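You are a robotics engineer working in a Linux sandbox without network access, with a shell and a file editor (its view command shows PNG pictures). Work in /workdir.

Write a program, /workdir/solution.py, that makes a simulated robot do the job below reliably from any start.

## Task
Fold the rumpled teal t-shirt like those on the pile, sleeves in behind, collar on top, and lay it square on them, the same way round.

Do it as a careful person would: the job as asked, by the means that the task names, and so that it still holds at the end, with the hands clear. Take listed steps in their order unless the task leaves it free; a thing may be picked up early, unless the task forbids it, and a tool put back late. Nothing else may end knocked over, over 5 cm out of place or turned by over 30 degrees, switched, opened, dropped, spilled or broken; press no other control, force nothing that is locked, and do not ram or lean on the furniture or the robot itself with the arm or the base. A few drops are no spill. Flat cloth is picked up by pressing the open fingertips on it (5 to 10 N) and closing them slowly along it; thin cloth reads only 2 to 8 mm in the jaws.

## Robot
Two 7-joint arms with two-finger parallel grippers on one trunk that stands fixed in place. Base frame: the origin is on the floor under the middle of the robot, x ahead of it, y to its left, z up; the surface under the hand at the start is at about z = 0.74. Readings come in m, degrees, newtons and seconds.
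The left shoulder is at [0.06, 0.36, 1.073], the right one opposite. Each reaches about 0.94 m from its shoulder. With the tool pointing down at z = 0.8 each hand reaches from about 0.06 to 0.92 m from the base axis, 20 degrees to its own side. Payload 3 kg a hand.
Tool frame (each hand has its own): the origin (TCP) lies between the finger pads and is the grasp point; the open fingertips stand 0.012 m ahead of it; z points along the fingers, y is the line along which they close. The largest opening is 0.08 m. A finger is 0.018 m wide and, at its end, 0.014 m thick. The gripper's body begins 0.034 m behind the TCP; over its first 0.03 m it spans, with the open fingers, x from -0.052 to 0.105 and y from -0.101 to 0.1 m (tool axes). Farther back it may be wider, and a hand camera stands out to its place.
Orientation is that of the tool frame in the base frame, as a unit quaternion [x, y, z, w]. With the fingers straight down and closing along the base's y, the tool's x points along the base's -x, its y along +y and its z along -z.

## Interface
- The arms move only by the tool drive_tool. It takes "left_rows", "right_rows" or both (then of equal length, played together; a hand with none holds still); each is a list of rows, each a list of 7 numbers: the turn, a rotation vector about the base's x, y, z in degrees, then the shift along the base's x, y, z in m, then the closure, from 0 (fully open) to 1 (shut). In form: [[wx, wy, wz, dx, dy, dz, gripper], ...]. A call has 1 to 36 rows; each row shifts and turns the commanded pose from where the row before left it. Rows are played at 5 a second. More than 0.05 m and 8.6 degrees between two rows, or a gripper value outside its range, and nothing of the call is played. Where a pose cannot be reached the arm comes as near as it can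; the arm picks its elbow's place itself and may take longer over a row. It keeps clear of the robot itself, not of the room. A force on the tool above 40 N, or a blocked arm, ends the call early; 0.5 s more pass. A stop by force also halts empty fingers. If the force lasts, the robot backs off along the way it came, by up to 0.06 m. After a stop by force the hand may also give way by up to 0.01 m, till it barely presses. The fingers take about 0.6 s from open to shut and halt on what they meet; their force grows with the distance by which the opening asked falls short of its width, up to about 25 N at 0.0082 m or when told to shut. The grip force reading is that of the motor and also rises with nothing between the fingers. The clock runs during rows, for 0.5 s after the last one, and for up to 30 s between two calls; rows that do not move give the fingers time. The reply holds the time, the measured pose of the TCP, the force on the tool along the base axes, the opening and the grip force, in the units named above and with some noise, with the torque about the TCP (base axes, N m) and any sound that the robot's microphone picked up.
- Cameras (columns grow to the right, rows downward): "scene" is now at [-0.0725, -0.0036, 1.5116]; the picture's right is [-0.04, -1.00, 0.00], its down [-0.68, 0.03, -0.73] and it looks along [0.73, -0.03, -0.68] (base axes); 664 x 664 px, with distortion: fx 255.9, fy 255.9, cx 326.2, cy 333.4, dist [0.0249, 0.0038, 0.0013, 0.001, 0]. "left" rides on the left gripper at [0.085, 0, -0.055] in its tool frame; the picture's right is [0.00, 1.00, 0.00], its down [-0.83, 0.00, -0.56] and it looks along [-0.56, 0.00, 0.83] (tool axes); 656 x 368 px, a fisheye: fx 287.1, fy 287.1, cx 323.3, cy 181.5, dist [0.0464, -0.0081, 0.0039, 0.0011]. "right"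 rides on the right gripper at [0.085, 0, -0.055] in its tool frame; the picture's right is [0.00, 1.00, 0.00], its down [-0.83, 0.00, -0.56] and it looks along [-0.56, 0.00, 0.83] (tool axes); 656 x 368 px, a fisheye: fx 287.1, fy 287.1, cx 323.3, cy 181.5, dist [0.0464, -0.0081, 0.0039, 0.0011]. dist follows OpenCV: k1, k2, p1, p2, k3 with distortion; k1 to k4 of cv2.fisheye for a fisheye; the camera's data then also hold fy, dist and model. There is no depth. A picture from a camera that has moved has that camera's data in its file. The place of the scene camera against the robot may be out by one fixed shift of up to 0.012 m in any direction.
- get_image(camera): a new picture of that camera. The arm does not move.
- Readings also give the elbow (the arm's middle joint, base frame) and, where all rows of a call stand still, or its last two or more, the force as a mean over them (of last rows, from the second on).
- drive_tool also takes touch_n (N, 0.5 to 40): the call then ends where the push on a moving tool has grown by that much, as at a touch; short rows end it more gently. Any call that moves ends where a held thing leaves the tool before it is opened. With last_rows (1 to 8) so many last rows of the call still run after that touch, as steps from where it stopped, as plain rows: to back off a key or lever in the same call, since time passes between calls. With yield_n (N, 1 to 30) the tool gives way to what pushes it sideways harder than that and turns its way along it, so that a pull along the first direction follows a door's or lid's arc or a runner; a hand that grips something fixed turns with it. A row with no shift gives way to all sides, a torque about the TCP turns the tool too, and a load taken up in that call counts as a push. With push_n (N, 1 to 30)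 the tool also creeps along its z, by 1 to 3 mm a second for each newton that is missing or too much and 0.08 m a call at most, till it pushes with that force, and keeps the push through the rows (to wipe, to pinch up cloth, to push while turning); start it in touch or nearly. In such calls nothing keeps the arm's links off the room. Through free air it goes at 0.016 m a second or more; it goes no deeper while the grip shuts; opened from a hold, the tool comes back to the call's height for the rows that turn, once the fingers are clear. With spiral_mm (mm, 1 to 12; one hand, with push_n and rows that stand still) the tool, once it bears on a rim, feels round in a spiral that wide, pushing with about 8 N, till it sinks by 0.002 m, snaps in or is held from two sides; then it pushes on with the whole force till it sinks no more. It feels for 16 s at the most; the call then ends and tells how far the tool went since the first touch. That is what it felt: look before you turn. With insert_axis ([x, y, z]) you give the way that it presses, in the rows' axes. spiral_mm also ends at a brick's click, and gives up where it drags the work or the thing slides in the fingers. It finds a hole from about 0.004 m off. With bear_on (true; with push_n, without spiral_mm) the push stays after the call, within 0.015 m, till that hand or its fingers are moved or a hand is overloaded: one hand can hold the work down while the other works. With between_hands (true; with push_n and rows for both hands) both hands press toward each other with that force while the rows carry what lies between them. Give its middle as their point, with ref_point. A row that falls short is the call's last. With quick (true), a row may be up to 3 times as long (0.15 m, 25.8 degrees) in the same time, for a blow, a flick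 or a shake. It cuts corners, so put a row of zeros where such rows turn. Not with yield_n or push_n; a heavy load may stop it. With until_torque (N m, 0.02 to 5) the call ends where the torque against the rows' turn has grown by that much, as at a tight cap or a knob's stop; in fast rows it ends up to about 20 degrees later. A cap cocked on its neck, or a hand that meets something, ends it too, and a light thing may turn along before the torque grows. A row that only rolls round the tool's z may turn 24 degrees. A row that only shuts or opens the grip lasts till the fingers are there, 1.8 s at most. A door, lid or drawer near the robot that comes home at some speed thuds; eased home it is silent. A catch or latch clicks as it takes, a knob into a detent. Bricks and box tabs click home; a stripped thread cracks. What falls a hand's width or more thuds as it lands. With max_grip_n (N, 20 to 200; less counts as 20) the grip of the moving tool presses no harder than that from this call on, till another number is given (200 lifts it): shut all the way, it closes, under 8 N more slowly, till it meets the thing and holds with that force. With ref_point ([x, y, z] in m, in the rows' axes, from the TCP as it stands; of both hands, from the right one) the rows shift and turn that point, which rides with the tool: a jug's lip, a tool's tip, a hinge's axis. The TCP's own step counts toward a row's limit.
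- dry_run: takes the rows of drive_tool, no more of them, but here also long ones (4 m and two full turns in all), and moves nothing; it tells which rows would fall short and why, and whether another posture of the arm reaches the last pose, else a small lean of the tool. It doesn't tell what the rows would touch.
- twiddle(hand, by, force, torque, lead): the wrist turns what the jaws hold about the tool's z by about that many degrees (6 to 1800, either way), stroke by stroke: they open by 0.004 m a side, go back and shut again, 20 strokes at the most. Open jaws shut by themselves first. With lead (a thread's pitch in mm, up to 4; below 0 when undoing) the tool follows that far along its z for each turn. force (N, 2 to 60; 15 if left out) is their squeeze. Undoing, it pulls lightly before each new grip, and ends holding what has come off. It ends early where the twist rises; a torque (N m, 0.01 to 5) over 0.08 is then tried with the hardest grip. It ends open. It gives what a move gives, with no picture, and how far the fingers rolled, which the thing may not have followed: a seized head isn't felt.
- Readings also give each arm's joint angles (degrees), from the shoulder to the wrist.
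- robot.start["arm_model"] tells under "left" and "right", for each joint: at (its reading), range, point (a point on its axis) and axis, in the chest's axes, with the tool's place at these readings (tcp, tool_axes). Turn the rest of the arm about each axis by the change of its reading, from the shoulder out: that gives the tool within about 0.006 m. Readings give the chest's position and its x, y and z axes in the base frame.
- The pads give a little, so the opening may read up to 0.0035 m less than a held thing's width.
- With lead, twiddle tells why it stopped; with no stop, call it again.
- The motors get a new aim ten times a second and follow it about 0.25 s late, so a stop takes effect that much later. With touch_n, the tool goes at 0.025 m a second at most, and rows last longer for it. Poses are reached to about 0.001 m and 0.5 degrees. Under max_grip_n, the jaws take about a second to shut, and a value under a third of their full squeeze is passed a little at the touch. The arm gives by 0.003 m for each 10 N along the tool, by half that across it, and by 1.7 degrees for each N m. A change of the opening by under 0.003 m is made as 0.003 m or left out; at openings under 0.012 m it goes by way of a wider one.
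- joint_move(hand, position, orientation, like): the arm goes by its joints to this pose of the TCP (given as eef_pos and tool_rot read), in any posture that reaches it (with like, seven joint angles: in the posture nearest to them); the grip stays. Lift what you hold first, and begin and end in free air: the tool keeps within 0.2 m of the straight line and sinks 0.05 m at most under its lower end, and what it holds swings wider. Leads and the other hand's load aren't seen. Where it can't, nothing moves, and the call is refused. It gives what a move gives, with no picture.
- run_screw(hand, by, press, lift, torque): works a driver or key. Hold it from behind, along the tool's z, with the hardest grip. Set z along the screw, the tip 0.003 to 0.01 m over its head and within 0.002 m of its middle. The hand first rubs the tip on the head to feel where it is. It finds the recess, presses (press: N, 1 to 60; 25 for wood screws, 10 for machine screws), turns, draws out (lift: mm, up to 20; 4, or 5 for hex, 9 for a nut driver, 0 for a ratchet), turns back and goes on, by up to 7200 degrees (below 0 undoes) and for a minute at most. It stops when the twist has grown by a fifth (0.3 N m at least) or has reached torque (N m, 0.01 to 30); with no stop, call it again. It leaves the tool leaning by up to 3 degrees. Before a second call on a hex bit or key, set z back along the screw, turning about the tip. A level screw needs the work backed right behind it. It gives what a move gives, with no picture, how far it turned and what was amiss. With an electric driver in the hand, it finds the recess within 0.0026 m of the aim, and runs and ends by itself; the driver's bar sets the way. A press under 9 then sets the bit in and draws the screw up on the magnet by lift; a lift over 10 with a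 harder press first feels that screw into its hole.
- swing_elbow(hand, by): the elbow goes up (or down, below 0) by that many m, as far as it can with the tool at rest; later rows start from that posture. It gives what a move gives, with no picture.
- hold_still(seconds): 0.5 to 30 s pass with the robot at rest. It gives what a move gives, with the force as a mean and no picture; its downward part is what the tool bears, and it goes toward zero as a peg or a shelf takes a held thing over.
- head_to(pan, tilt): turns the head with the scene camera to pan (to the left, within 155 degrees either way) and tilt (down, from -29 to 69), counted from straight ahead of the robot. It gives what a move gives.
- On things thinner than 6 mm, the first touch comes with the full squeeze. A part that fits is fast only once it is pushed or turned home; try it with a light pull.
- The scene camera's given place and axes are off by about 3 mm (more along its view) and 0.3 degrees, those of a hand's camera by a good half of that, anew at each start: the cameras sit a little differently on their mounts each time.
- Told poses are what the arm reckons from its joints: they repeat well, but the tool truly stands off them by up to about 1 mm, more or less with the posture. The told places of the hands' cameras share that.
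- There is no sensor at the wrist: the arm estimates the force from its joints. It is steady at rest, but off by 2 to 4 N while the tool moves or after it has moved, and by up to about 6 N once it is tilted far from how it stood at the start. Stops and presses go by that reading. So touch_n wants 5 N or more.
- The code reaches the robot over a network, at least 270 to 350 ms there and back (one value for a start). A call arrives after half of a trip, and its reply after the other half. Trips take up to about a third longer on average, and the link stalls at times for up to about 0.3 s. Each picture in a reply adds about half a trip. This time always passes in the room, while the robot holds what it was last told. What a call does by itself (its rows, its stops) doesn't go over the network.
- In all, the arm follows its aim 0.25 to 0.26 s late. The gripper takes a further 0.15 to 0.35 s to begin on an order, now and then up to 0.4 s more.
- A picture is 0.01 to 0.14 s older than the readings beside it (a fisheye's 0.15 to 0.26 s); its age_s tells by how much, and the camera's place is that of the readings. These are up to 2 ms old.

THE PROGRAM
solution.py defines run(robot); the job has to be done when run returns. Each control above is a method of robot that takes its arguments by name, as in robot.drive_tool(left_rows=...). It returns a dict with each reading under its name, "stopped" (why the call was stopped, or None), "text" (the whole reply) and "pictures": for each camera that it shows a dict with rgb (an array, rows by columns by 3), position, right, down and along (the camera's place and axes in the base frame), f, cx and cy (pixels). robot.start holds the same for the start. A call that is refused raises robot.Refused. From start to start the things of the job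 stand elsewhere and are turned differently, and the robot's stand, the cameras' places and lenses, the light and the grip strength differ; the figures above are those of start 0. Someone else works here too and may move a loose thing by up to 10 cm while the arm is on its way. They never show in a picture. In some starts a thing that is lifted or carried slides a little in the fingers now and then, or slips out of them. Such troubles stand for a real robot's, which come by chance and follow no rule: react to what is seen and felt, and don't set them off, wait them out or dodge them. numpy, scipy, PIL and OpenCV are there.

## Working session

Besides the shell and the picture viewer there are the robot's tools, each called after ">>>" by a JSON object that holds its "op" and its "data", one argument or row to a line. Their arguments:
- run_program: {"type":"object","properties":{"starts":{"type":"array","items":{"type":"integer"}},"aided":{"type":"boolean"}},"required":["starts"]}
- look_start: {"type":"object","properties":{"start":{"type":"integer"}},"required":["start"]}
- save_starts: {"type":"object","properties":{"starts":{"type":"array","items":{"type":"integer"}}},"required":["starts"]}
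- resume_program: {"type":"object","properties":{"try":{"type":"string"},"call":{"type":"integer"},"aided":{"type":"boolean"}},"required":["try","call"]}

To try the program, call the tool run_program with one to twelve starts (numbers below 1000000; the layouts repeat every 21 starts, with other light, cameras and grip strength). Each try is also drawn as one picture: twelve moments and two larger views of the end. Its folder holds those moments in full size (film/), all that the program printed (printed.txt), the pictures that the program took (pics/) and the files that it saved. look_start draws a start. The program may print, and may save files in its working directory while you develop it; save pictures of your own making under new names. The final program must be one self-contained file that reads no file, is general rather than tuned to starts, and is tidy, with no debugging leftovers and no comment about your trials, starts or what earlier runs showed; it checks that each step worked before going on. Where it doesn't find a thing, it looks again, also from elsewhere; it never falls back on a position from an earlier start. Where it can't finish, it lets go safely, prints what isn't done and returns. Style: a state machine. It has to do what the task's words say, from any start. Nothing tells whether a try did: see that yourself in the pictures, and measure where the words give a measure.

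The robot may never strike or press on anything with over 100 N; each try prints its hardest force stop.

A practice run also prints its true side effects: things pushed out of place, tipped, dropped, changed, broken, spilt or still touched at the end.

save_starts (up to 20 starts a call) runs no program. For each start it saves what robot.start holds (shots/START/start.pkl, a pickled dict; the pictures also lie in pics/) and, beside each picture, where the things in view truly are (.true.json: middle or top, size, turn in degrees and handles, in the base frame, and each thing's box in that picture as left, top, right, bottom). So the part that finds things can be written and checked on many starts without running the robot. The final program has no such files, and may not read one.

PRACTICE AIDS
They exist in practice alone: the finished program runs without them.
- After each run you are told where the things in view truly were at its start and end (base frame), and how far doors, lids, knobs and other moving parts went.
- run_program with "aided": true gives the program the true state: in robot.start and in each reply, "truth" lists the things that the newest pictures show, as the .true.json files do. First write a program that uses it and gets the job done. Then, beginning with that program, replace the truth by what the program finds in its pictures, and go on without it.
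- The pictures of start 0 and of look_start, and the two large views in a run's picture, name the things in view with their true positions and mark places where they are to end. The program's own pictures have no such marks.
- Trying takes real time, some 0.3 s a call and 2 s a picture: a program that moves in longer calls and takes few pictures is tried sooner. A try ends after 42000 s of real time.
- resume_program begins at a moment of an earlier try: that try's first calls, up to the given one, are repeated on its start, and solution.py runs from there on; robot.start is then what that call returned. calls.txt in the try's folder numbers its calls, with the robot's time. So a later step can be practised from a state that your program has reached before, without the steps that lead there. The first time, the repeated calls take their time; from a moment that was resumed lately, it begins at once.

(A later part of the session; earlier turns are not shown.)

```bash
cd /workdir/dev; cat src/c_arms.py; cat src/z_dev.py lanes.py vary.py
```

```text
# ---------------------------------------------------------------- moving
#
# A pose is [x, y, z, yaw, lean x, lean y, opening]: the tool points down, is turned by yaw
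# (0: camera toward the robot) and leans so that the fingers point along the lean (degrees).

XY, Z, YAW, LEAN, OPENING = slice(0, 2), 2, 3, slice(4, 6), 6
WIDE_OPEN = 0.08
THINNEST = 0.0008
TOUCH_Z = TABLE_Z + 0.015
POINT_DOWN = Rotation.from_quat([0, 1, 0, 0])
FULL_STRETCH = 0.703


class Interrupted(Exception):
    """A move did not go as planned."""


def pose(xy, z, yaw, lean=(0, 0), opening=0.0):
    return np.array([*xy, z, yaw, *lean, opening], float)


def changed(old, shift=(0, 0), up=0.0, turn=0.0, opening=None):
    new = old + [*shift, up, turn, 0, 0, 0]
    if opening is not None:
        new[OPENING] = opening
    return new


def leaning(lean):
    return Rotation.from_rotvec([lean[1], -lean[0], 0], degrees=True)


def rotation(p):
    return leaning(p[LEAN]) * Rotation.from_euler('z', p[YAW], degrees=True) * POINT_DOWN


def shoulder(hand):
    return np.array([0.06, 0.36 * SIDE[hand], 1.073])


def heading(hand, xy):
    return bearing(xy - shoulder(hand)[XY])


def fingers_axis(p):
    tilt = np.radians(length(p[LEAN]))
    return np.append(np.sin(tilt) * towards(0, p[LEAN]), -np.cos(tilt))


def wrist(p):
    return p[:3] - 0.207 * fingers_axis(p)


def stretch(hand, p):
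    """Distance from the shoulder to the end of the forearm in this pose."""
    axis, span = fingers_axis(p), wrist(p) - shoulder(hand)
    return np.hypot(span @ axis, length(span - (span @ axis) * axis) - 0.088)


def reaching(hand, xy, z, yaw, lean=(0, 0), opening=0.0):
    """A pose that leans farther outward as far as the reach needs. Open fingertips stay level with each other."""
    outward = unit(heading(hand, np.asarray(xy)))
    if opening:
        outward = unit(yaw) * np.sign(unit(yaw) @ outward)
    options = [pose(xy, z, yaw, lean + tilt * outward, opening) for tilt in range(0, 56, 2)]
    return min(options, key=lambda p: max(stretch(hand, p), FULL_STRETCH - 0.008))


def clearance(poses):
    """How far each wrist keeps from the other arm, seen from above; 0 where the arms cross."""
    gaps, beyond = [], []
    for hand in HANDS:
        own, base, other = wrist(poses[hand])[XY], shoulder(OTHER[hand])[XY], wrist(poses[OTHER[hand]])[XY]
        arm = towards(base, other)
        beside = SIDE[hand] * (own - base) @ left_of(arm)
        gaps.append(abs(beside) if (own - other) @ arm < 0 else length(own - other))
        beyond.append(beside < 0)
    return 0.0 if all(beyond) else min(gaps)


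def rows_along(track):
    return [[*map(float, (rotation(b) * rotation(a).inv()).as_rotvec(degrees=True)), *map(float, b[:3] - a[:3]),
             float(np.clip(1 - b[OPENING] / WIDE_OPEN, 0, 1))] for a, b in zip(track, track[1:])]


def rows_needed(start, end, step):
    """Into how many equal rows a move has to be cut, so that none shifts or turns too far."""
    fastest_turn = 8 * max(length(row[:3]) for row in rows_along(np.linspace(start, end, 9)))
    return int(np.ceil(max(length(end[:3] - start[:3]) / step, fastest_turn / 8.4) - 1e-6))


class Linkage:
    """The joints of one arm, to foresee where its elbow will go."""

    def __init__(self, model, chest):
        self.rest, self.limits = np.radians(model['at']), np.radians(model['range']).T
        self.points, self.axes = np.add(model['point'], chest), np.array(model['axis'])
        self.tcp, self.tool = np.add(model['tcp'], chest), Rotation.from_matrix(np.transpose(model['tool_axes']))

    def approach(self, postures, p):
        """One least step of each posture toward a pose, with the elbows and the misses before it."""
        turn, shift = Rotation.identity(len(postures)), np.zeros((len(postures), 3))
        points, axes = [], []
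        for point, axis, angles in zip(self.points, self.axes, (postures - self.rest).T):
            points.append(turn.apply(point) + shift)
            axes.append(turn.apply(axis))
            step = Rotation.from_rotvec(axes[-1] * angles[:, None])
            turn, shift = step * turn, step.apply(shift - points[-1]) + points[-1]
        tcp = turn.apply(self.tcp) + shift
        effects = np.stack([np.hstack([np.cross(a, tcp - q), 0.3 * a]) for a, q in zip(axes, points)], -1)
        error = np.hstack([p[:3] - tcp, 0.3 * (rotation(p) * (turn * self.tool).inv()).as_rotvec()])
        weights = np.linalg.solve(effects @ effects.transpose(0, 2, 1) + 1e-4 * np.eye(6), error[..., None])
        steps = (effects * weights).sum(1)
        steps /= np.maximum(np.abs(steps).max(1, keepdims=True) / 0.4, 1)
        return np.clip(postures + steps, *self.limits), points[3], np.linalg.norm(error, axis=1)

    def follow(self, postures, track):
        """For each posture: the elbow's places along a track, and the worst strain by misses, limits and jerks."""
        elbows, strains = [], []
        for p in track:
            before = postures
            for _ in range(3):
                postures, elbow, miss = self.approach(postures, p)
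            room = np.minimum(postures - self.limits[0], self.limits[1] - postures).min(1)
            jerk = np.abs(postures - before).max(1)
            elbows.append(elbow)
            strains.append(30 * miss + 12 * np.maximum(0.15 - room, 0) + 4 * np.maximum(jerk - 0.25, 0))
        return np.array(elbows), np.max(strains, 0)


class Arms:
    """Both arms, driven from pose to pose."""

    def __init__(self, robot):
        self.robot, self.reading = robot, robot.start
        self.links = {hand: Linkage(robot.start['arm_model'][hand], robot.start['chest position']) for hand in HANDS}
        self.elbow_limit = {'left': 0.39, 'right': 0.55}
        self.aim = {}
        for hand in HANDS:
            self.aim[hand] = pose((0, 0), 0, 0, opening=self.reading[hand + '_grip_width'])
            self.aim[hand] = self.measured(hand)

    def measured(self, hand):
        turned = Rotation.from_quat(self.reading[hand + '_tool_rot'])
        axis = turned.apply([0, 0, 1])
        lean = np.degrees(np.arccos(np.clip(-axis[2], -1, 1))) * towards(0, axis[XY])
        yaw = bearing((leaning(lean).inv() * turned).apply([-1, 0, 0]))
        aim, position = self.aim[hand], self.reading[hand + '_eef_pos']
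        return pose(position[:2], position[2], aim[YAW] + wrap(yaw - aim[YAW]), lean, aim[OPENING])

    def holds(self, hand, least=THINNEST):
        return self.aim[hand][OPENING] == 0 and self.reading[hand + '_grip_width'] > least

    def holding(self):
        return [hand for hand in HANDS if self.holds(hand)]

    def plan(self, legs):
        """The poses of each hand, row by row. A leg maps hands to poses, and 'step' to m a row."""
        tracks = {hand: [self.aim[hand]] for hand in HANDS if any(hand in leg for leg in legs)}
        for leg in legs:
            moves = {hand: (track[-1], leg.get(hand, track[-1])) for hand, track in tracks.items()}
            count = max(leg.get('rows', 1), *(rows_needed(*move, leg.get('step', 0.049)) for move in moves.values()))
            for hand, track in tracks.items():
                track.extend(np.linspace(*moves[hand], count + 1)[1:])
        return tracks

    def play(self, tracks, **options):
        """Drives along the tracks and returns why that was stopped, or None."""
        for first in range(0, len(next(iter(tracks.values()))) - 1, 36):
            parts = {hand: track[first:first + 37] for hand, track in tracks.items()}
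            rows = {hand + '_rows': rows_along(part) for hand, part in parts.items()}
            self.reading = self.robot.drive_tool(**rows, **options)
            for hand, part in parts.items():
                self.aim[hand] = changed(part[-1], opening=round(part[-1][OPENING], 4))
            if self.reading['stopped']:
                self.aim.update({hand: self.measured(hand) for hand in tracks})
                return self.reading['stopped']
        return None

    def can_reach(self, *legs):
        """Whether the arms could go through these legs without falling short or meeting each other."""
        tracks = self.plan(legs)
        count = len(next(iter(tracks.values())))
        picks = np.unique(np.linspace(0, count - 1, 25).round().astype(int))
        rows = {hand + '_rows': rows_along([track[i] for i in picks]) for hand, track in tracks.items()}
        return 'every row is in reach' in self.robot.dry_run(**rows)['text']

    def arrange_elbows(self, *legs, tight=False):
        """Swings the elbows, with the tools at rest in free air, so that they stay tucked in along these legs."""
        for hand, track in self.plan(legs).items():
            aim, inward = self.aim[hand], np.arange(-20, 71, 10)
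            turn, roll = SIDE[hand] * heading(hand, aim[XY]), SIDE[hand] * aim[YAW]
            guesses = np.outer(inward, [0.65, 0, -1, 0, 0.6, 0, 0]) + [-turn, 30, 0, 100, 0, 60, roll - turn]
            postures = np.radians([self.reading[hand + '_joint angles'], *guesses])
            for _ in range(10):
                postures = self.links[hand].approach(postures, aim)[0]
            elbows, strains = self.links[hand].follow(postures, track)
            spread = (SIDE[hand] * elbows[..., 1] + np.clip(0.5 * (elbows[..., 0] - 0.15), 0, 0.06)).max(0)
            excess = np.maximum(spread - (0 if tight else self.elbow_limit[hand]), 0)
            costs = 100 * excess + strains + np.abs(postures[:, 2])
            best = np.argmin(costs)
            if costs[best] < costs[0] - 0.5 and aim[Z] > TABLE_Z + 0.08:
                self.take_posture(hand, postures[best])

    def take_posture(self, hand, posture):
        aim = self.aim[hand]
        try:
            self.reading = self.robot.joint_move(hand=hand, position=aim[:3].tolist(), like=np.degrees(posture).tolist(),
                                                 orientation=rotation(aim).as_quat().tolist())
        except self.robot.Refused:
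            return
        if self.reading['stopped']:
            self.aim[hand] = self.measured(hand)
            raise Interrupted(self.reading['stopped'])

    def travel(self, *legs):
        """Moves through free air with the elbows tucked in."""
        self.arrange_elbows(*legs)
        self.move(*legs)

    def move(self, *legs):
        """Moves leg by leg and makes sure that the hands arrive and keep what they hold."""
        tracks = self.plan(legs)
        carrying = [hand for hand in self.holding() if hand not in tracks or tracks[hand][-1][OPENING] < 1e-6]
        stopped = self.play(tracks)
        if stopped:
            raise Interrupted(stopped)
        for hand in tracks:
            aim, actual = self.aim[hand], self.measured(hand)
            miss = length(aim[:3] - actual[:3])
            if miss > 0.006 or length(aim[3:6] - actual[3:6]) > 3:
                self.aim[hand] = actual
            if miss > 0.025:
                raise Interrupted(f'the {hand} hand fell short by {miss:.3f} m')
        if not all(self.holds(hand) for hand in carrying):
            raise Interrupted('the cloth slipped out of the fingers')

    def pinch(self, hands, floor=TOUCH_Z, least=THINNEST):
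        """Presses the open fingertips on the cloth below them, shuts them along it and tells if they hold enough."""
        for hand in hands:
            down = changed(self.aim[hand], up=floor - 0.008 - self.aim[hand][Z])
            self.play(self.plan([{hand: down, 'step': 0.005}]), touch_n=6)
        pressed = {hand: changed(self.aim[hand], up=-0.0015, turn=0.2, opening=0.75 * self.aim[hand][OPENING])
                   for hand in hands}
        shut = {hand: changed(pressed[hand], turn=0.6, opening=0) for hand in hands}
        rested = {hand: changed(shut[hand], turn=-0.8) for hand in hands}
        self.play(self.plan([pressed, {**shut, 'rows': 3}, {**rested, 'rows': 2}]))
        return all(self.holds(hand, least) for hand in hands)

    def releasing(self, poses, opening=0.03, shift=(0, 0)):
        """Legs that open the fingers at these poses and lift them clear of the cloth."""
        opened = {hand: changed(p, turn=0.6, opening=opening) for hand, p in poses.items()}
        return [{**opened, 'rows': 2},
                {**{hand: changed(p, shift, up=0.003) for hand, p in opened.items()}, 'rows': 2},
                {hand: changed(p, shift, up=0.06) for hand, p in opened.items()} | {'step': 0.03}]




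# ======================= dev hooks
import json, time, traceback
LOG = open('log.txt', 'w')
def fmt(x):
    if isinstance(x, (float, np.floating)): return '%.4g' % x
    if isinstance(x, np.ndarray): return str(np.round(x, 3).tolist()).replace(' ', '')
    if isinstance(x, (list, tuple)): return '(' + ' '.join(map(fmt, x)) + ')'
    return str(x)
def log(*a): print(*map(fmt, a), file=LOG, flush=True)
class Proxy:
    def __init__(s, r):
        s.r = r; s.start = r.start; s.Refused = r.Refused; s.n = 0; s.t0 = time.time(); s.tag = ''; s.last = r.start
    def __getattr__(s, name):
        def call(**kw):
            R = getattr(s.r, name)(**kw); s.n += 1
            if name == 'get_image':
                t = R.get('truth') or []; t = t['things'] if isinstance(t, dict) else t
                c = kw['camera']; p = R['pictures'][c]; nm = 'p%03d_%s_%s' % (s.n, s.tag, c)
                cv2.imwrite(nm + '.png', np.ascontiguousarray(p['rgb'][..., ::-1]))
                json.dump({**{k: (v.tolist() if hasattr(v, 'tolist') else v) for k, v in p.items() if k != 'rgb'},
                           'truth': [o for o in t if 'shirt' in o['name']], 'hands': {h: list(map(float, s.last[h + '_eef_pos'])) for h in HANDS}}, open(nm + '.json', 'w'))
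                log('   c%d pic %s' % (s.n, nm), [o['lies_open'] for o in t if 'lies_open' in o])
            elif name == 'dry_run':
                if 'every row is in reach' not in R['text']: log('dry c%d' % s.n, R['text'][:220])
            elif 'time' in R:
                s.last = R
                log('   c%d t=%.1f r=%.0f' % (s.n, R['time'], time.time() - s.t0), ' '.join('%s%s F%s w%.1f' % (h[0], fmt(np.array(R[h + '_eef_pos'])), fmt(np.round(R[h + '_ft_force']).astype(int)), 1000 * R[h + '_grip_width']) for h in HANDS), 'q', ' '.join(fmt(np.round(R[h + '_joint angles']).astype(int)[[2, 4, 5, 6]]) for h in HANDS), 'ey %.2f' % R['left_elbow'][1], name[:5] if name != 'drive_tool' else '',
                    'TOUCH' if 'changed by as much' in (R['stopped'] or '') else (R['stopped'] or '')[:200], R['text'].split('time:')[0][:250].replace('\n', ' ') if 'short' in R['text'] else '')
            return R
        return call
class DevJob(Job):
    def note(s, *w):
        log(*w)
        if w[0] == 'lay': s.err = w[4]
        if w[0] == 'state': s.robot.tag = w[1] if w[1] != 'inspect' else s.stage.replace(' ', '')
        if w[0] in PICS:
            s.robot.tag = w[0]
            for c in PICS[w[0]]: s.picture(c)
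    def within(s, *m):
        log('within', super().within(*m), [round(float(np.abs(a).max() / b), 2) for a, b in m])
        if s.stage == 'strip' and TEST.pop('strip', 0): log('FORCED restart'); return False
        return super().within(*[(a, b * (SLACK if s.stage != 'one side' else 1)) for a, b in m])
    def carry(s, facing, floor, foot, axis, level, stage):
        return super().carry(facing, floor, foot + (TEST.pop('lay', 0) if level > 0.76 else 0), axis, level, stage)
    def conclude(s, shortfall=None):
        if s.stage == 'laid' and TEST.pop('clear', 0): log('FORCED clear'); s.shirt = None; return s.clear_pile
        if s.stage == 'laid' and not shortfall and not s.ending and s.arms.reading['time'] < 420 and TEST.pop('back', 0):
            log('FORCED back'); s.box.put(s.pile.centre + s.err - FOLD_BULGE * s.pile.axis, s.pile.axis); s.forced = True; return s.take_back
        return super().conclude(shortfall)
    def choose(s):
        t = s.arms.reading['time']; nxt = super().choose()
        if nxt and nxt.__name__ in ('take_tip', 'take_side', 'fold_near_side') and (t > LOOSE_LIMIT or getattr(s, 'forced', 0)): log('CAP'); print('CAP'); return None
        return nxt
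LOOSE_LIMIT = 520; SLACK = 1.0; TEST = {}; PICS = {}
def run(robot):
    vary(robot)
    try: DevJob(Proxy(robot)).run()
    except Exception: log(traceback.format_exc()); print('CRASH')
LANES={(0.51, 0.32, 1.01, 0.55, -0.14, 1.06): 0, (0.43, 0.31, 1.07, 0.5, -0.17, 1.0): 1, (0.59, 0.24, 1.08, 0.65, -0.24, 1.08): 2, (0.54, 0.36, 1.05, 0.51, -0.13, 1.03): 3, (0.45, 0.25, 1.03, 0.6, -0.12, 1.05): 4, (0.57, 0.37, 1.04, 0.55, -0.13, 1.02): 5, (0.5, 0.35, 1.05, 0.64, -0.11, 1.07): 6, (0.58, 0.26, 1.07, 0.57, -0.22, 1.05): 7, (0.64, 0.25, 1.02, 0.56, -0.23, 1.02): 8, (0.6, 0.34, 1.08, 0.53, -0.26, 1.09): 9, (0.49, 0.17, 1.08, 0.65, -0.22, 1.03): 10, (0.47, 0.24, 1.02, 0.66, -0.21, 1.05): 11, (0.47, 0.25, 1.05, 0.62, -0.14, 1.04): 12, (0.57, 0.26, 1.06, 0.62, -0.2, 1.0): 13, (0.47, 0.27, 1.04, 0.62, -0.23, 1.0): 14, (0.52, 0.23, 1.07, 0.59, -0.24, 1.03): 15, (0.48, 0.25, 1.1, 0.5, -0.18, 1.09): 16, (0.56, 0.21, 1.01, 0.53, -0.27, 1.08): 17, (0.49, 0.29, 1.04, 0.64, -0.13, 1.01): 18, (0.52, 0.39, 1.09, 0.52, -0.09, 1.0): 19, (0.51, 0.25, 1.08, 0.56, -0.15, 1.07): 20, (0.48, 0.21, 1.07, 0.59, -0.2, 1.08): 21, (0.5, 0.29, 1.03, 0.66, -0.22, 1.04): 22, (0.61, 0.34, 1.0, 0.57, -0.24, 1.04): 42}
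def lane(robot):
    v=np.array(list(robot.start['left_eef_pos'])+list(robot.start['right_eef_pos']))
    return min(LANES.items(),key=lambda kv:np.linalg.norm(np.array(kv[0])-v))[1]
def vary(robot):
    V = dict(TEST={'back': 1} if int(robot.start['left_eef_pos'][0] * 1000) % 5 < 2 else {})
    globals().update(V); log('lane', V)
```

```bash
cd /workdir/dev; sed -n 1,420p src/d_job.py
```

```text
# ---------------------------------------------------------------- the job

CUFF_HOLD = np.array([0.233, 0.122])
HEM_HOLD = np.array([0.142, 0.420])
PRINT_BELOW_COLLAR = 0.11
LONG_HOLD = 0.42
HANG_SPAN = 0.295
ROUGH_SLOPE = 40
ROUGH_DRIFT = 0.06
ROUGH_INSET = 0.014
PINCH_TILTS = (0, 10, 19, -14, -27)
TIP_OPENING = 0.04
SIDE_OPENING = 0.035
PACKET_OPENING = 0.072
PACKET_THICKNESS = 0.005

# How far a crease forms short of the middle of the way that the held edge travels.
SLEEVE_CREASE_LOSS = {'left': 0.002, 'right': 0.014}
HEM_CREASE_LOSS = 0.012
NEAR_CREASE_LOSS = 0.019
HALF_CREASE_LOSS = 0.03

# A folded shirt grows a little as it hangs, and its hem has to stay hidden behind the front.
WIDTH_GROWTH = 0.005
LENGTH_GROWTH = 0.003
HEM_NARROWER = 0.008
FOLD_SPRING = 0.024
FOLD_BULGE = 0.008

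HALF_ARCH = 0.15
HALF_DRIFT = np.array([0.004, 0])
PACKET_DRAG = 0.005
PILE_HOME = 0.028

# For a push on each edge of the pile: its bearing and the hand's yaw against the pile's axis, the lean along the
# push, the height at which the fingertips meet the lowest shirt squarely, and how hard the pile has to be steered.
PILE_EDGES = {'left': (-90, -90, -10, TOUCH_Z + 0.004, 0.9), 'right': (90, -90, 26, TOUCH_Z + 0.002, 1.2),
              'foot': (0, 0, 20, TOUCH_Z + 0.003, 1.0)}

PATIENCE = 600
TIME_LIMIT = 1000
MOST_SETBACKS = 12


def arch(start, end, z_start, z_end, height):
    """Places (xy, z) over which a held edge is turned from start to end."""
    return [(start + share * (end - start), z_start + share * (z_end - z_start) + rise * height)
            for share, rise in ((0.15, 0.5), (0.5, 1.0), (0.8, 0.5), (1.0, 0.0))]


def s_bend(start, goal, straight, steering):
    """Places (xy, bearing) along which two fingers steer a thing that only slides straight ahead of them.

    It sets out and arrives along the bearing straight. The fingers start off centre, which helps it to turn."""
    forward, sideways = (goal - start) @ unit(straight), (goal - start) @ left_of(unit(straight))
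    sideways = np.clip(sideways, -0.35 * forward, 0.35 * forward)
    way = forward * unit(straight) + sideways * left_of(unit(straight))
    slant = steering * bearing([forward, sideways]) * min(forward / 0.25, 1)
    shares = np.linspace(0, 1, int(forward / 0.05) + 3)
    bearings = straight + slant * np.interp(shares, [0, 0.3, 0.7, 1], [0, 1, 1, 0])
    steps = unit((bearings[1:] + bearings[:-1]) / 2) * length(way) * shares[1]
    places = start + np.cumsum([[0, 0], *steps + (way - steps.sum(0)) * shares[1]], 0)
    levers = 0.0012 * slant * (1 - shares)
    return list(zip(places + levers[:, None] * unit(bearings - 90), bearings))


def raised(poses, height):
    return {hand: changed(p, up=height) for hand, p in poses.items()}


def apart(poses, height):
    """Higher, upright poses in which both hands can turn freely: the one that is across goes back toward its side."""
    middle = (poses['left'][1] + poses['right'][1]) / 2
    return {hand: reaching(hand, p[XY] + [0, SIDE[hand] * (0.18 if SIDE[hand] * middle < 0 else 0.06)], p[Z] + height,
                           p[YAW], opening=p[OPENING]) for hand, p in poses.items() if hand in HANDS}


def on_fold(middle, z, facing, span, opening=0.0, dodge=0):
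    """Both hands on an edge that runs across the bearing it faces. They lean toward each other, the nearer more.

    With dodge, the nearer hand also leans out of the way of the other arm."""
    poses = {}
    for hand in HANDS:
        outward = SIDE[hand] * left_of(unit(facing))
        lean = -dodge * (outward[0] < -0.7) * unit(facing) - (20 - 10 * outward[0]) * outward
        poses[hand] = reaching(hand, middle + span / 2 * outward, z, facing - 90 * SIDE[hand], lean, opening)
    return poses


class Job:
    """A state machine: each state is a method that returns the next one."""

    def __init__(self, robot):
        self.robot, self.arms = robot, Arms(robot)
        self.near = self.right = None
        self.home = self.pile = self.pile_top = self.pile_print = None
        self.pushed = False
        self.shirt = self.box = self.mark = self.side = self.crease = None
        self.sides = []
        self.stage = 'loose'
        self.lead = self.span = self.sleeve_hand = self.rough = self.collar_way = None
        self.drawn = False
        self.trailed = self.passes = self.misses = self.returns = self.setbacks = self.worst_miss = 0
        self.ending, self.undone = False, []

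    def run(self):
        state = self.survey
        while state:
            self.note('state', state.__name__)
            try:
                state = state()
            except (Interrupted, self.robot.Refused) as why:
                print(f'Setback: {why}')
                self.note('interrupted', why)
                state = self.recover
        print('Not done: ' + '; '.join(self.undone) + '.' if self.undone else 'The shirt lies folded on the pile.')

    def note(self, *words):
        pass

    # ---- places

    @property
    def left(self):
        """The left end of the free part of the mat."""
        return self.pile.corners()[:, 1].min()

    @property
    def middle(self):
        return (self.left + self.right) / 2

    @property
    def width(self):
        """The width to which the shirt is folded."""
        return self.home.width - WIDTH_GROWTH

    @property
    def parking(self):
        """Where the fold of the finished shirt waits while the pile is fetched."""
        return np.array([self.near + 0.02, max(self.right + 0.13, -0.15)])

    @property
    def dock(self):
        """Where both hands reach the pile, and a push on its side can bring it."""
        y = self.parking[1] + 0.3
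        return np.array([max(self.near + 0.1, 0.665, self.home.centre[0] - 0.32 * (self.home.centre[1] - y)), y])

    @property
    def docked(self):
        return self.pile.centre[1] < self.dock[1] + 0.04

    def resting(self, hand):
        y = self.home.centre[1] - 0.155 if hand == 'left' else -0.34
        return pose((self.near - 0.02, y), 1.0, -SIDE[hand] * 50, opening=WIDE_OPEN)

    def aside(self):
        """A pose of the right hand that hides nothing on the mat."""
        return changed(self.resting('right'), (-0.08, -0.18))

    def looking(self, y):
        return pose((self.near + 0.11, y), 1.1, 0, (-8, 0), WIDE_OPEN)

    def on_mat(self, point, inward):
        """A point to pinch, moved into the cloth until there is table under it."""
        for _ in range(10):
            if point[0] > self.near - 0.004 and point[1] > self.right + 0.004:
                break
            point = point + 0.005 * inward
        return point

    def clear_of_pile(self, p):
        body = p[:3] + rotation(p).apply([[x, y, -0.034] for x, y in ((0.105, 0), (0, 0.1), (0, -0.1))])
        return not ((self.pile.overhang(body[:, XY]) < 0.003) & (body[:, Z] < self.pile_top + 0.006)).any()

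    def above_pile(self, p):
        while not self.clear_of_pile(p):
            p = changed(p, up=0.004)
        return p

    # ---- looking

    def picture(self, camera):
        return self.robot.get_image(camera=camera)['pictures'][camera]

    def free_cloth(self, picture, z):
        """The largest piece of cloth beside the pile, or None."""
        view = TopView(picture, z)
        top = self.pile_top + 0.02 * (self.stage == 'laid')
        free = ~view.shadow(self.pile.corners(0.012), top) & (GRID[..., 1] > self.right - 0.03)
        return next(iter(view.cloths(free)), None)

    def look_at_pile(self, centre):
        look = {'left': pose(centre - [0.01, 0.03], 1.05, 0, (-8, 0), WIDE_OPEN)}
        self.arms.travel(look | ({'right': self.resting('right')} if self.home else {}), {})
        return self.picture('left')

    def take_pile(self, box, picture):
        """Takes an oblong for the pile if it shows a print. A pile that someone else has moved has a new home."""
        mark = TopView(picture, self.pile_top - 0.01).print_near(box.centre, 0.1)
        if mark is not None:
            if not self.home or (not self.pushed and length(box.centre - self.pile.centre) > 0.02):
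                self.home = box
            self.pile, self.pile_print = box, mark
            self.note('pile', box.centre, bearing(box.axis), box.widths, box.length, 'print', mark, self.pile_top)
        return mark is not None

    def locate_pile(self, place):
        """Measures the pile anew, looking from where it should be and then from above itself."""
        for _ in range(3):
            picture = self.look_at_pile(place)
            view = TopView(picture, self.pile_top + (0.004 if self.stage == 'laid' else -0.018))
            boxes = [squared_up(cloth, self.home.axis) for cloth in view.cloths() if 0.025 < cloth.area < 0.06]
            box = max((box for box in boxes if box.fill > 0.8), key=lambda box: box.centre[1], default=None)
            if box and length(box.centre - place) < 0.07 and self.take_pile(box, picture):
                return
            place = box.centre if box else (place + self.dock) / 2
        raise Interrupted('the pile is not in view')

    def within(self, *misses):
        """Whether each (miss, limit) holds. The limits widen once there is no time for another attempt."""
        self.worst_miss = max(np.abs(miss).max() / limit for miss, limit in misses)
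        return self.worst_miss < (2 if self.arms.reading['time'] > PATIENCE else 1)

    def one_side_is_folded(self):
        """Whether the near half lies flat, back up, and the far side's crease runs straight beside the neck."""
        for side in self.sides:
            if side.frame.out[0] > -0.8 or self.shirt.shows_print:
                continue
            misfit, frame = WHOLE_SIDE.refit(self.shirt, side.frame)
            out, down = frame.to_shirt(self.shirt.points).T
            line, wavy = edge_line(down, out, 0.05, 0.39, -1)
            at_collar, at_hem = -np.polyval(line, [0.05, 0.39]) - self.width / 2
            self.note('one side', 'misfit', misfit, 'crease', at_collar, at_hem, 'wavy', wavy, 'hem', frame.to_shirt(side.hem), 'cuff', frame.to_shirt(side.cuff), 'origin', frame.origin, bearing(frame.down))
            if self.within((misfit, 0.008), (at_collar, 0.022), (at_hem - at_collar, 0.029), (wavy, 0.02),
                           (frame.to_shirt(side.hem)[1] - HEM[1], 0.028)):
                ends = frame.to_table([[np.polyval(line, v), v] for v in (0.0, HEM[1])])
                along = towards(*ends)
                self.side = side
                self.crease = Frame(ends[0], along, left_of(along) * np.sign(left_of(along) @ frame.out))
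                return True
        return False

    def measure_shirt(self, axis):
        self.box = box = Oblong(self.shirt, axis)
        self.note('box', 'foot', box.foot, bearing(box.axis), 'widths', box.widths, 'length', box.length, 'wavy', box.wavy, 'skew', box.skew, 'fill', box.fill, 'notch', box.notch)
        return box

    def strip_is_neat(self):
        box = self.measure_shirt(np.array([0, self.collar_way]))
        return self.within((box.widths - self.width, 0.028), (box.length - HEM[1], 0.03), (box.wavy, 0.016))

    def packet_is_neat(self):
        box = self.measure_shirt(self.box.axis)
        return self.within((box.widths - self.width, 0.035), (box.length + LENGTH_GROWTH - self.home.length, 0.028),
                           (box.wavy, 0.018))

    def front_is_neat(self):
        """Whether the shirt is of the pile's size, with straight edges, its print in the middle and its hem hidden."""
        box = self.measure_shirt(self.home.axis)
        mark = self.shirt.view.print_near(box.centre, 0.06)
        if mark is None:
            return False
        self.mark = along, across = box.local(mark)
        self.note('mark', self.mark)
        return self.within((box.widths - self.home.widths, 0.022), (box.length - self.home.length, 0.022),
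                           (box.wavy, 0.013), (box.skew, 12), (across, 0.018),
                           (box.length / 2 - along - PRINT_BELOW_COLLAR, 0.018))

    # ---- handling

    def pinch_options(self, hand, point, pleat, opening, tilts=PINCH_TILTS):
        """(cost, pose) of the ways to pinch at a point, with the pleat running along a bearing."""
        ahead = heading(hand, point)
        options = []
        for yaw in wrap(pleat) + np.arange(-390, 391, 15):
            if -190 < SIDE[hand] * (yaw - ahead) < 100:
                for tilt in tilts:
                    p = pose(point, TOUCH_Z, yaw, tilt * unit(yaw), opening)
                    if stretch(hand, p) < FULL_STRETCH and self.clear_of_pile(p):
                        askew = abs(wrap(2 * (yaw - pleat))) / 2
                        options.append((askew + 0.25 * abs(yaw - ahead + 40 * SIDE[hand]) + 0.3 * abs(tilt), p))
        return sorted(options, key=lambda option: option[0])

    def pair_options(self, targets):
        """(cost, poses) of the ways in which both hands pinch their (point, pleat), the cheapest first."""
        left, right = (self.pinch_options(hand, *targets[hand], SIDE_OPENING)[:30] for hand in HANDS)
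        options = []
        for left_cost, left_pose in left:
            for right_cost, right_pose in right:
                poses = {'left': left_pose, 'right': right_pose}
                gap = clearance(poses)
                if gap > 0.14:
                    options.append((left_cost + right_cost + 600 * max(0, 0.22 - gap), poses))
        return sorted(options, key=lambda option: option[0])

    def side_targets(self, side):
        """Where to pinch the sleeve and the hem of one side, and how the pleats shall run."""
        down = towards(side.frame.to_table(ARMPIT), side.hem)
        hem_inset = ROUGH_INSET + 0.012 * self.misses if self.is_rough(side) else 0.02 + 0.005 * self.misses
        corners = ((side.cuff, 0.018 + 0.004 * self.misses, -side.frame.out),
                   (side.hem, hem_inset, self.shirt.inward(side.hem)))
        return [(self.on_mat(corner + inset * inward, inward), bearing(down)) for corner, inset, inward in corners]

    def is_rough(self, side):
        """Whether the hem's corner of a side lies doubled, so that the shirt cannot come out smooth from it."""
        return self.stage == 'spread' or not side.whole

    def get_ready(self, poses, onward=(), before=()):
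        """Sets the elbows for a pinch and what follows it, and tells whether all of that is in reach."""
        legs = [*before, raised(poses, 0.07), poses, *onward]
        self.arms.arrange_elbows(*legs)
        return self.arms.can_reach(*legs)

    def approach(self, poses, onward):
        """The legs that bring both hands safely before a pinch and what follows it; None if out of reach."""
        for detour in ([], [{hand: self.resting(hand) for hand in HANDS}]):
            before = [*detour, apart(poses, 0.12)]
            if self.get_ready(poses, onward, before):
                return before
        return None

    def grab(self, poses, height=0.022, before=(), least=THINNEST):
        """Brings the hands over the poses and pinches there. From then on the shirt counts as loose."""
        self.arms.move(*before, raised(poses, height + 0.05), raised(poses, height))
        if not self.arms.pinch(list(poses), min(p[Z] for p in poses.values()), least):
            self.misses += 1
            self.arms.move(*self.arms.releasing({hand: self.arms.aim[hand] for hand in poses}))
            raise Interrupted('the fingers missed the cloth')
        self.stage, self.misses = 'loose', 0

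    def carry(self, facing, floor, foot, axis, level, stage):
        """Lifts the folded shirt by the ends of its fold from the height floor, and lays it front up on level.

        Its front faces the bearing facing once it hangs. Tells whether that was in reach."""
        box, opening = self.box, min(PACKET_OPENING + 0.01 * self.misses, WIDE_OPEN)
        inset = opening / 2 - 0.006
        hold, end = box.foot + inset * box.axis, foot + (inset + FOLD_SPRING) * axis
        span, drop = max(box.widths[0] - 0.036, 0.125), box.length - 0.015
        goal = facing + wrap(bearing(axis) - facing)
        high = max(floor, level) + drop + 0.025
        over = hold + 0.06 * box.axis
        turn = [on_fold(over, high, step, span)
                for step in np.linspace(facing, goal, int(abs(goal - facing) / 25) + 2)[1:]]
        for drag in PACKET_DRAG - np.arange(4) * 0.01:
            first = on_fold(end + (drop + drag) * axis, level + drop + 0.025, goal, span)
            if all(stretch(hand, p) < FULL_STRETCH - 0.006 for hand, p in first.items()):
                break
        turn += [first | {'step': 0.03}]
        last = on_fold(end, level + 0.03, goal, span)
        lay = [{'rows': 2}, on_fold(end + 0.03 * axis, level + 0.04, goal, span) | {'step': 0.03},
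               last | {'step': 0.015}]
        for dodge in (0, 6, 11):
            grip = on_fold(hold, floor + 0.015, facing, span, opening=opening, dodge=dodge)
            lift = [on_fold(hold, floor + 0.045, facing, span, dodge=dodge) | {'step': 0.015},
                    on_fold(over, high, facing, span) | {'step': 0.035}]
            self.note('carry', dodge, grip['left'], grip['right'], turn[-1]['left'], turn[-1]['right'], 'foot', foot)
            before = self.approach(grip, lift + turn + lay)
            if before:
                break
        else:
            return False
        self.grab(grip, 0.035, before, PACKET_THICKNESS)
        self.stage = stage
        self.arms.move(*lift)
        self.note('lifted')
        self.arms.move(*turn)
        self.note('over')
        release = self.arms.releasing(last, shift=-0.01 * axis)
        self.arms.move(*lay, *release, apart(release[-1], 0.05))
        return True

    def push_pile(self, edge, goal):
        """Slides the pile toward a place with the open fingers of the left hand against one edge, and measures it."""
        inward, yaw, lean, low, steering = PILE_EDGES[edge]
        depth = (self.home.length if edge == 'foot' else self.home.width) / 2 + 0.012
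        course = s_bend(self.pile.centre, goal, bearing(self.home.axis) + inward, steering)

        def beside(centre, ahead, back, z, step):
            ahead -= self.home.flare * inward / 90
            xy = centre - (depth + back) * unit(ahead)
            options = [pose(xy - [nearer, 0], z, ahead - inward + yaw, lean * unit(ahead), WIDE_OPEN)
                       for nearer in np.arange(0, 0.04, 0.002)]
            return {'left': min(options, key=lambda p: max(stretch('left', p), FULL_STRETCH - 0.005)), 'step': step}

        first, last = course[0], course[-1]
        room = 0.016 + 0.1 * abs(self.pile.axis @ self.home.across)
        legs = [beside(*first, room, 0.86, 0.04), beside(*first, room, low, 0.025), beside(*first, -0.006, low, 0.006),
                *(beside(*place, 0, low, 0.018) for place in course[1:]),
                beside(*last, 0.02, low, 0.01), beside(*last, 0.02, 0.87, 0.04)]
        self.note('push', edge, first, last, max(stretch('left', leg['left']) for leg in legs))
        self.arms.travel(beside(*first, -0.13 if edge == 'left' else room, 0.89, 0.049)
                         | {'right': self.resting('right')})
        self.arms.arrange_elbows(*legs, tight=edge == 'left')
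        self.pushed, self.pile_print = True, None
        self.arms.move(*legs)
        self.locate_pile(last[0])

    def conclude(self, shortfall=None):
        """The state with which the work is wound up."""
        self.ending = True
        if shortfall:
            self.undone.append(shortfall)
        return self.return_pile if self.pushed else self.finish

    # ---- states

    def survey(self):
        """Finds the pile, the shirt and the edges of the mat."""
        for x, y in ((0.64, 0.08), (0.6, 0.18), (0.6, -0.05)):
            self.arms.travel({'left': pose((x, y), 1.1, 0, (-8, 0), WIDE_OPEN),
                              'right': pose((0.5, -0.35), 1.02, 50, opening=WIDE_OPEN)}, {})
            overview = self.picture('left')
            cloths = [cloth for cloth in TopView(overview, TABLE_Z + 0.02).cloths() if cloth.area > 0.02]
            stack = find_stack(cloths)
            if stack is None or len(cloths) < 2:
                continue
            edges = find_mat(TopView(overview, TABLE_Z), next(cloth for cloth in cloths if cloth is not stack))
            if edges is None:
                continue
            self.near, self.right = edges
```

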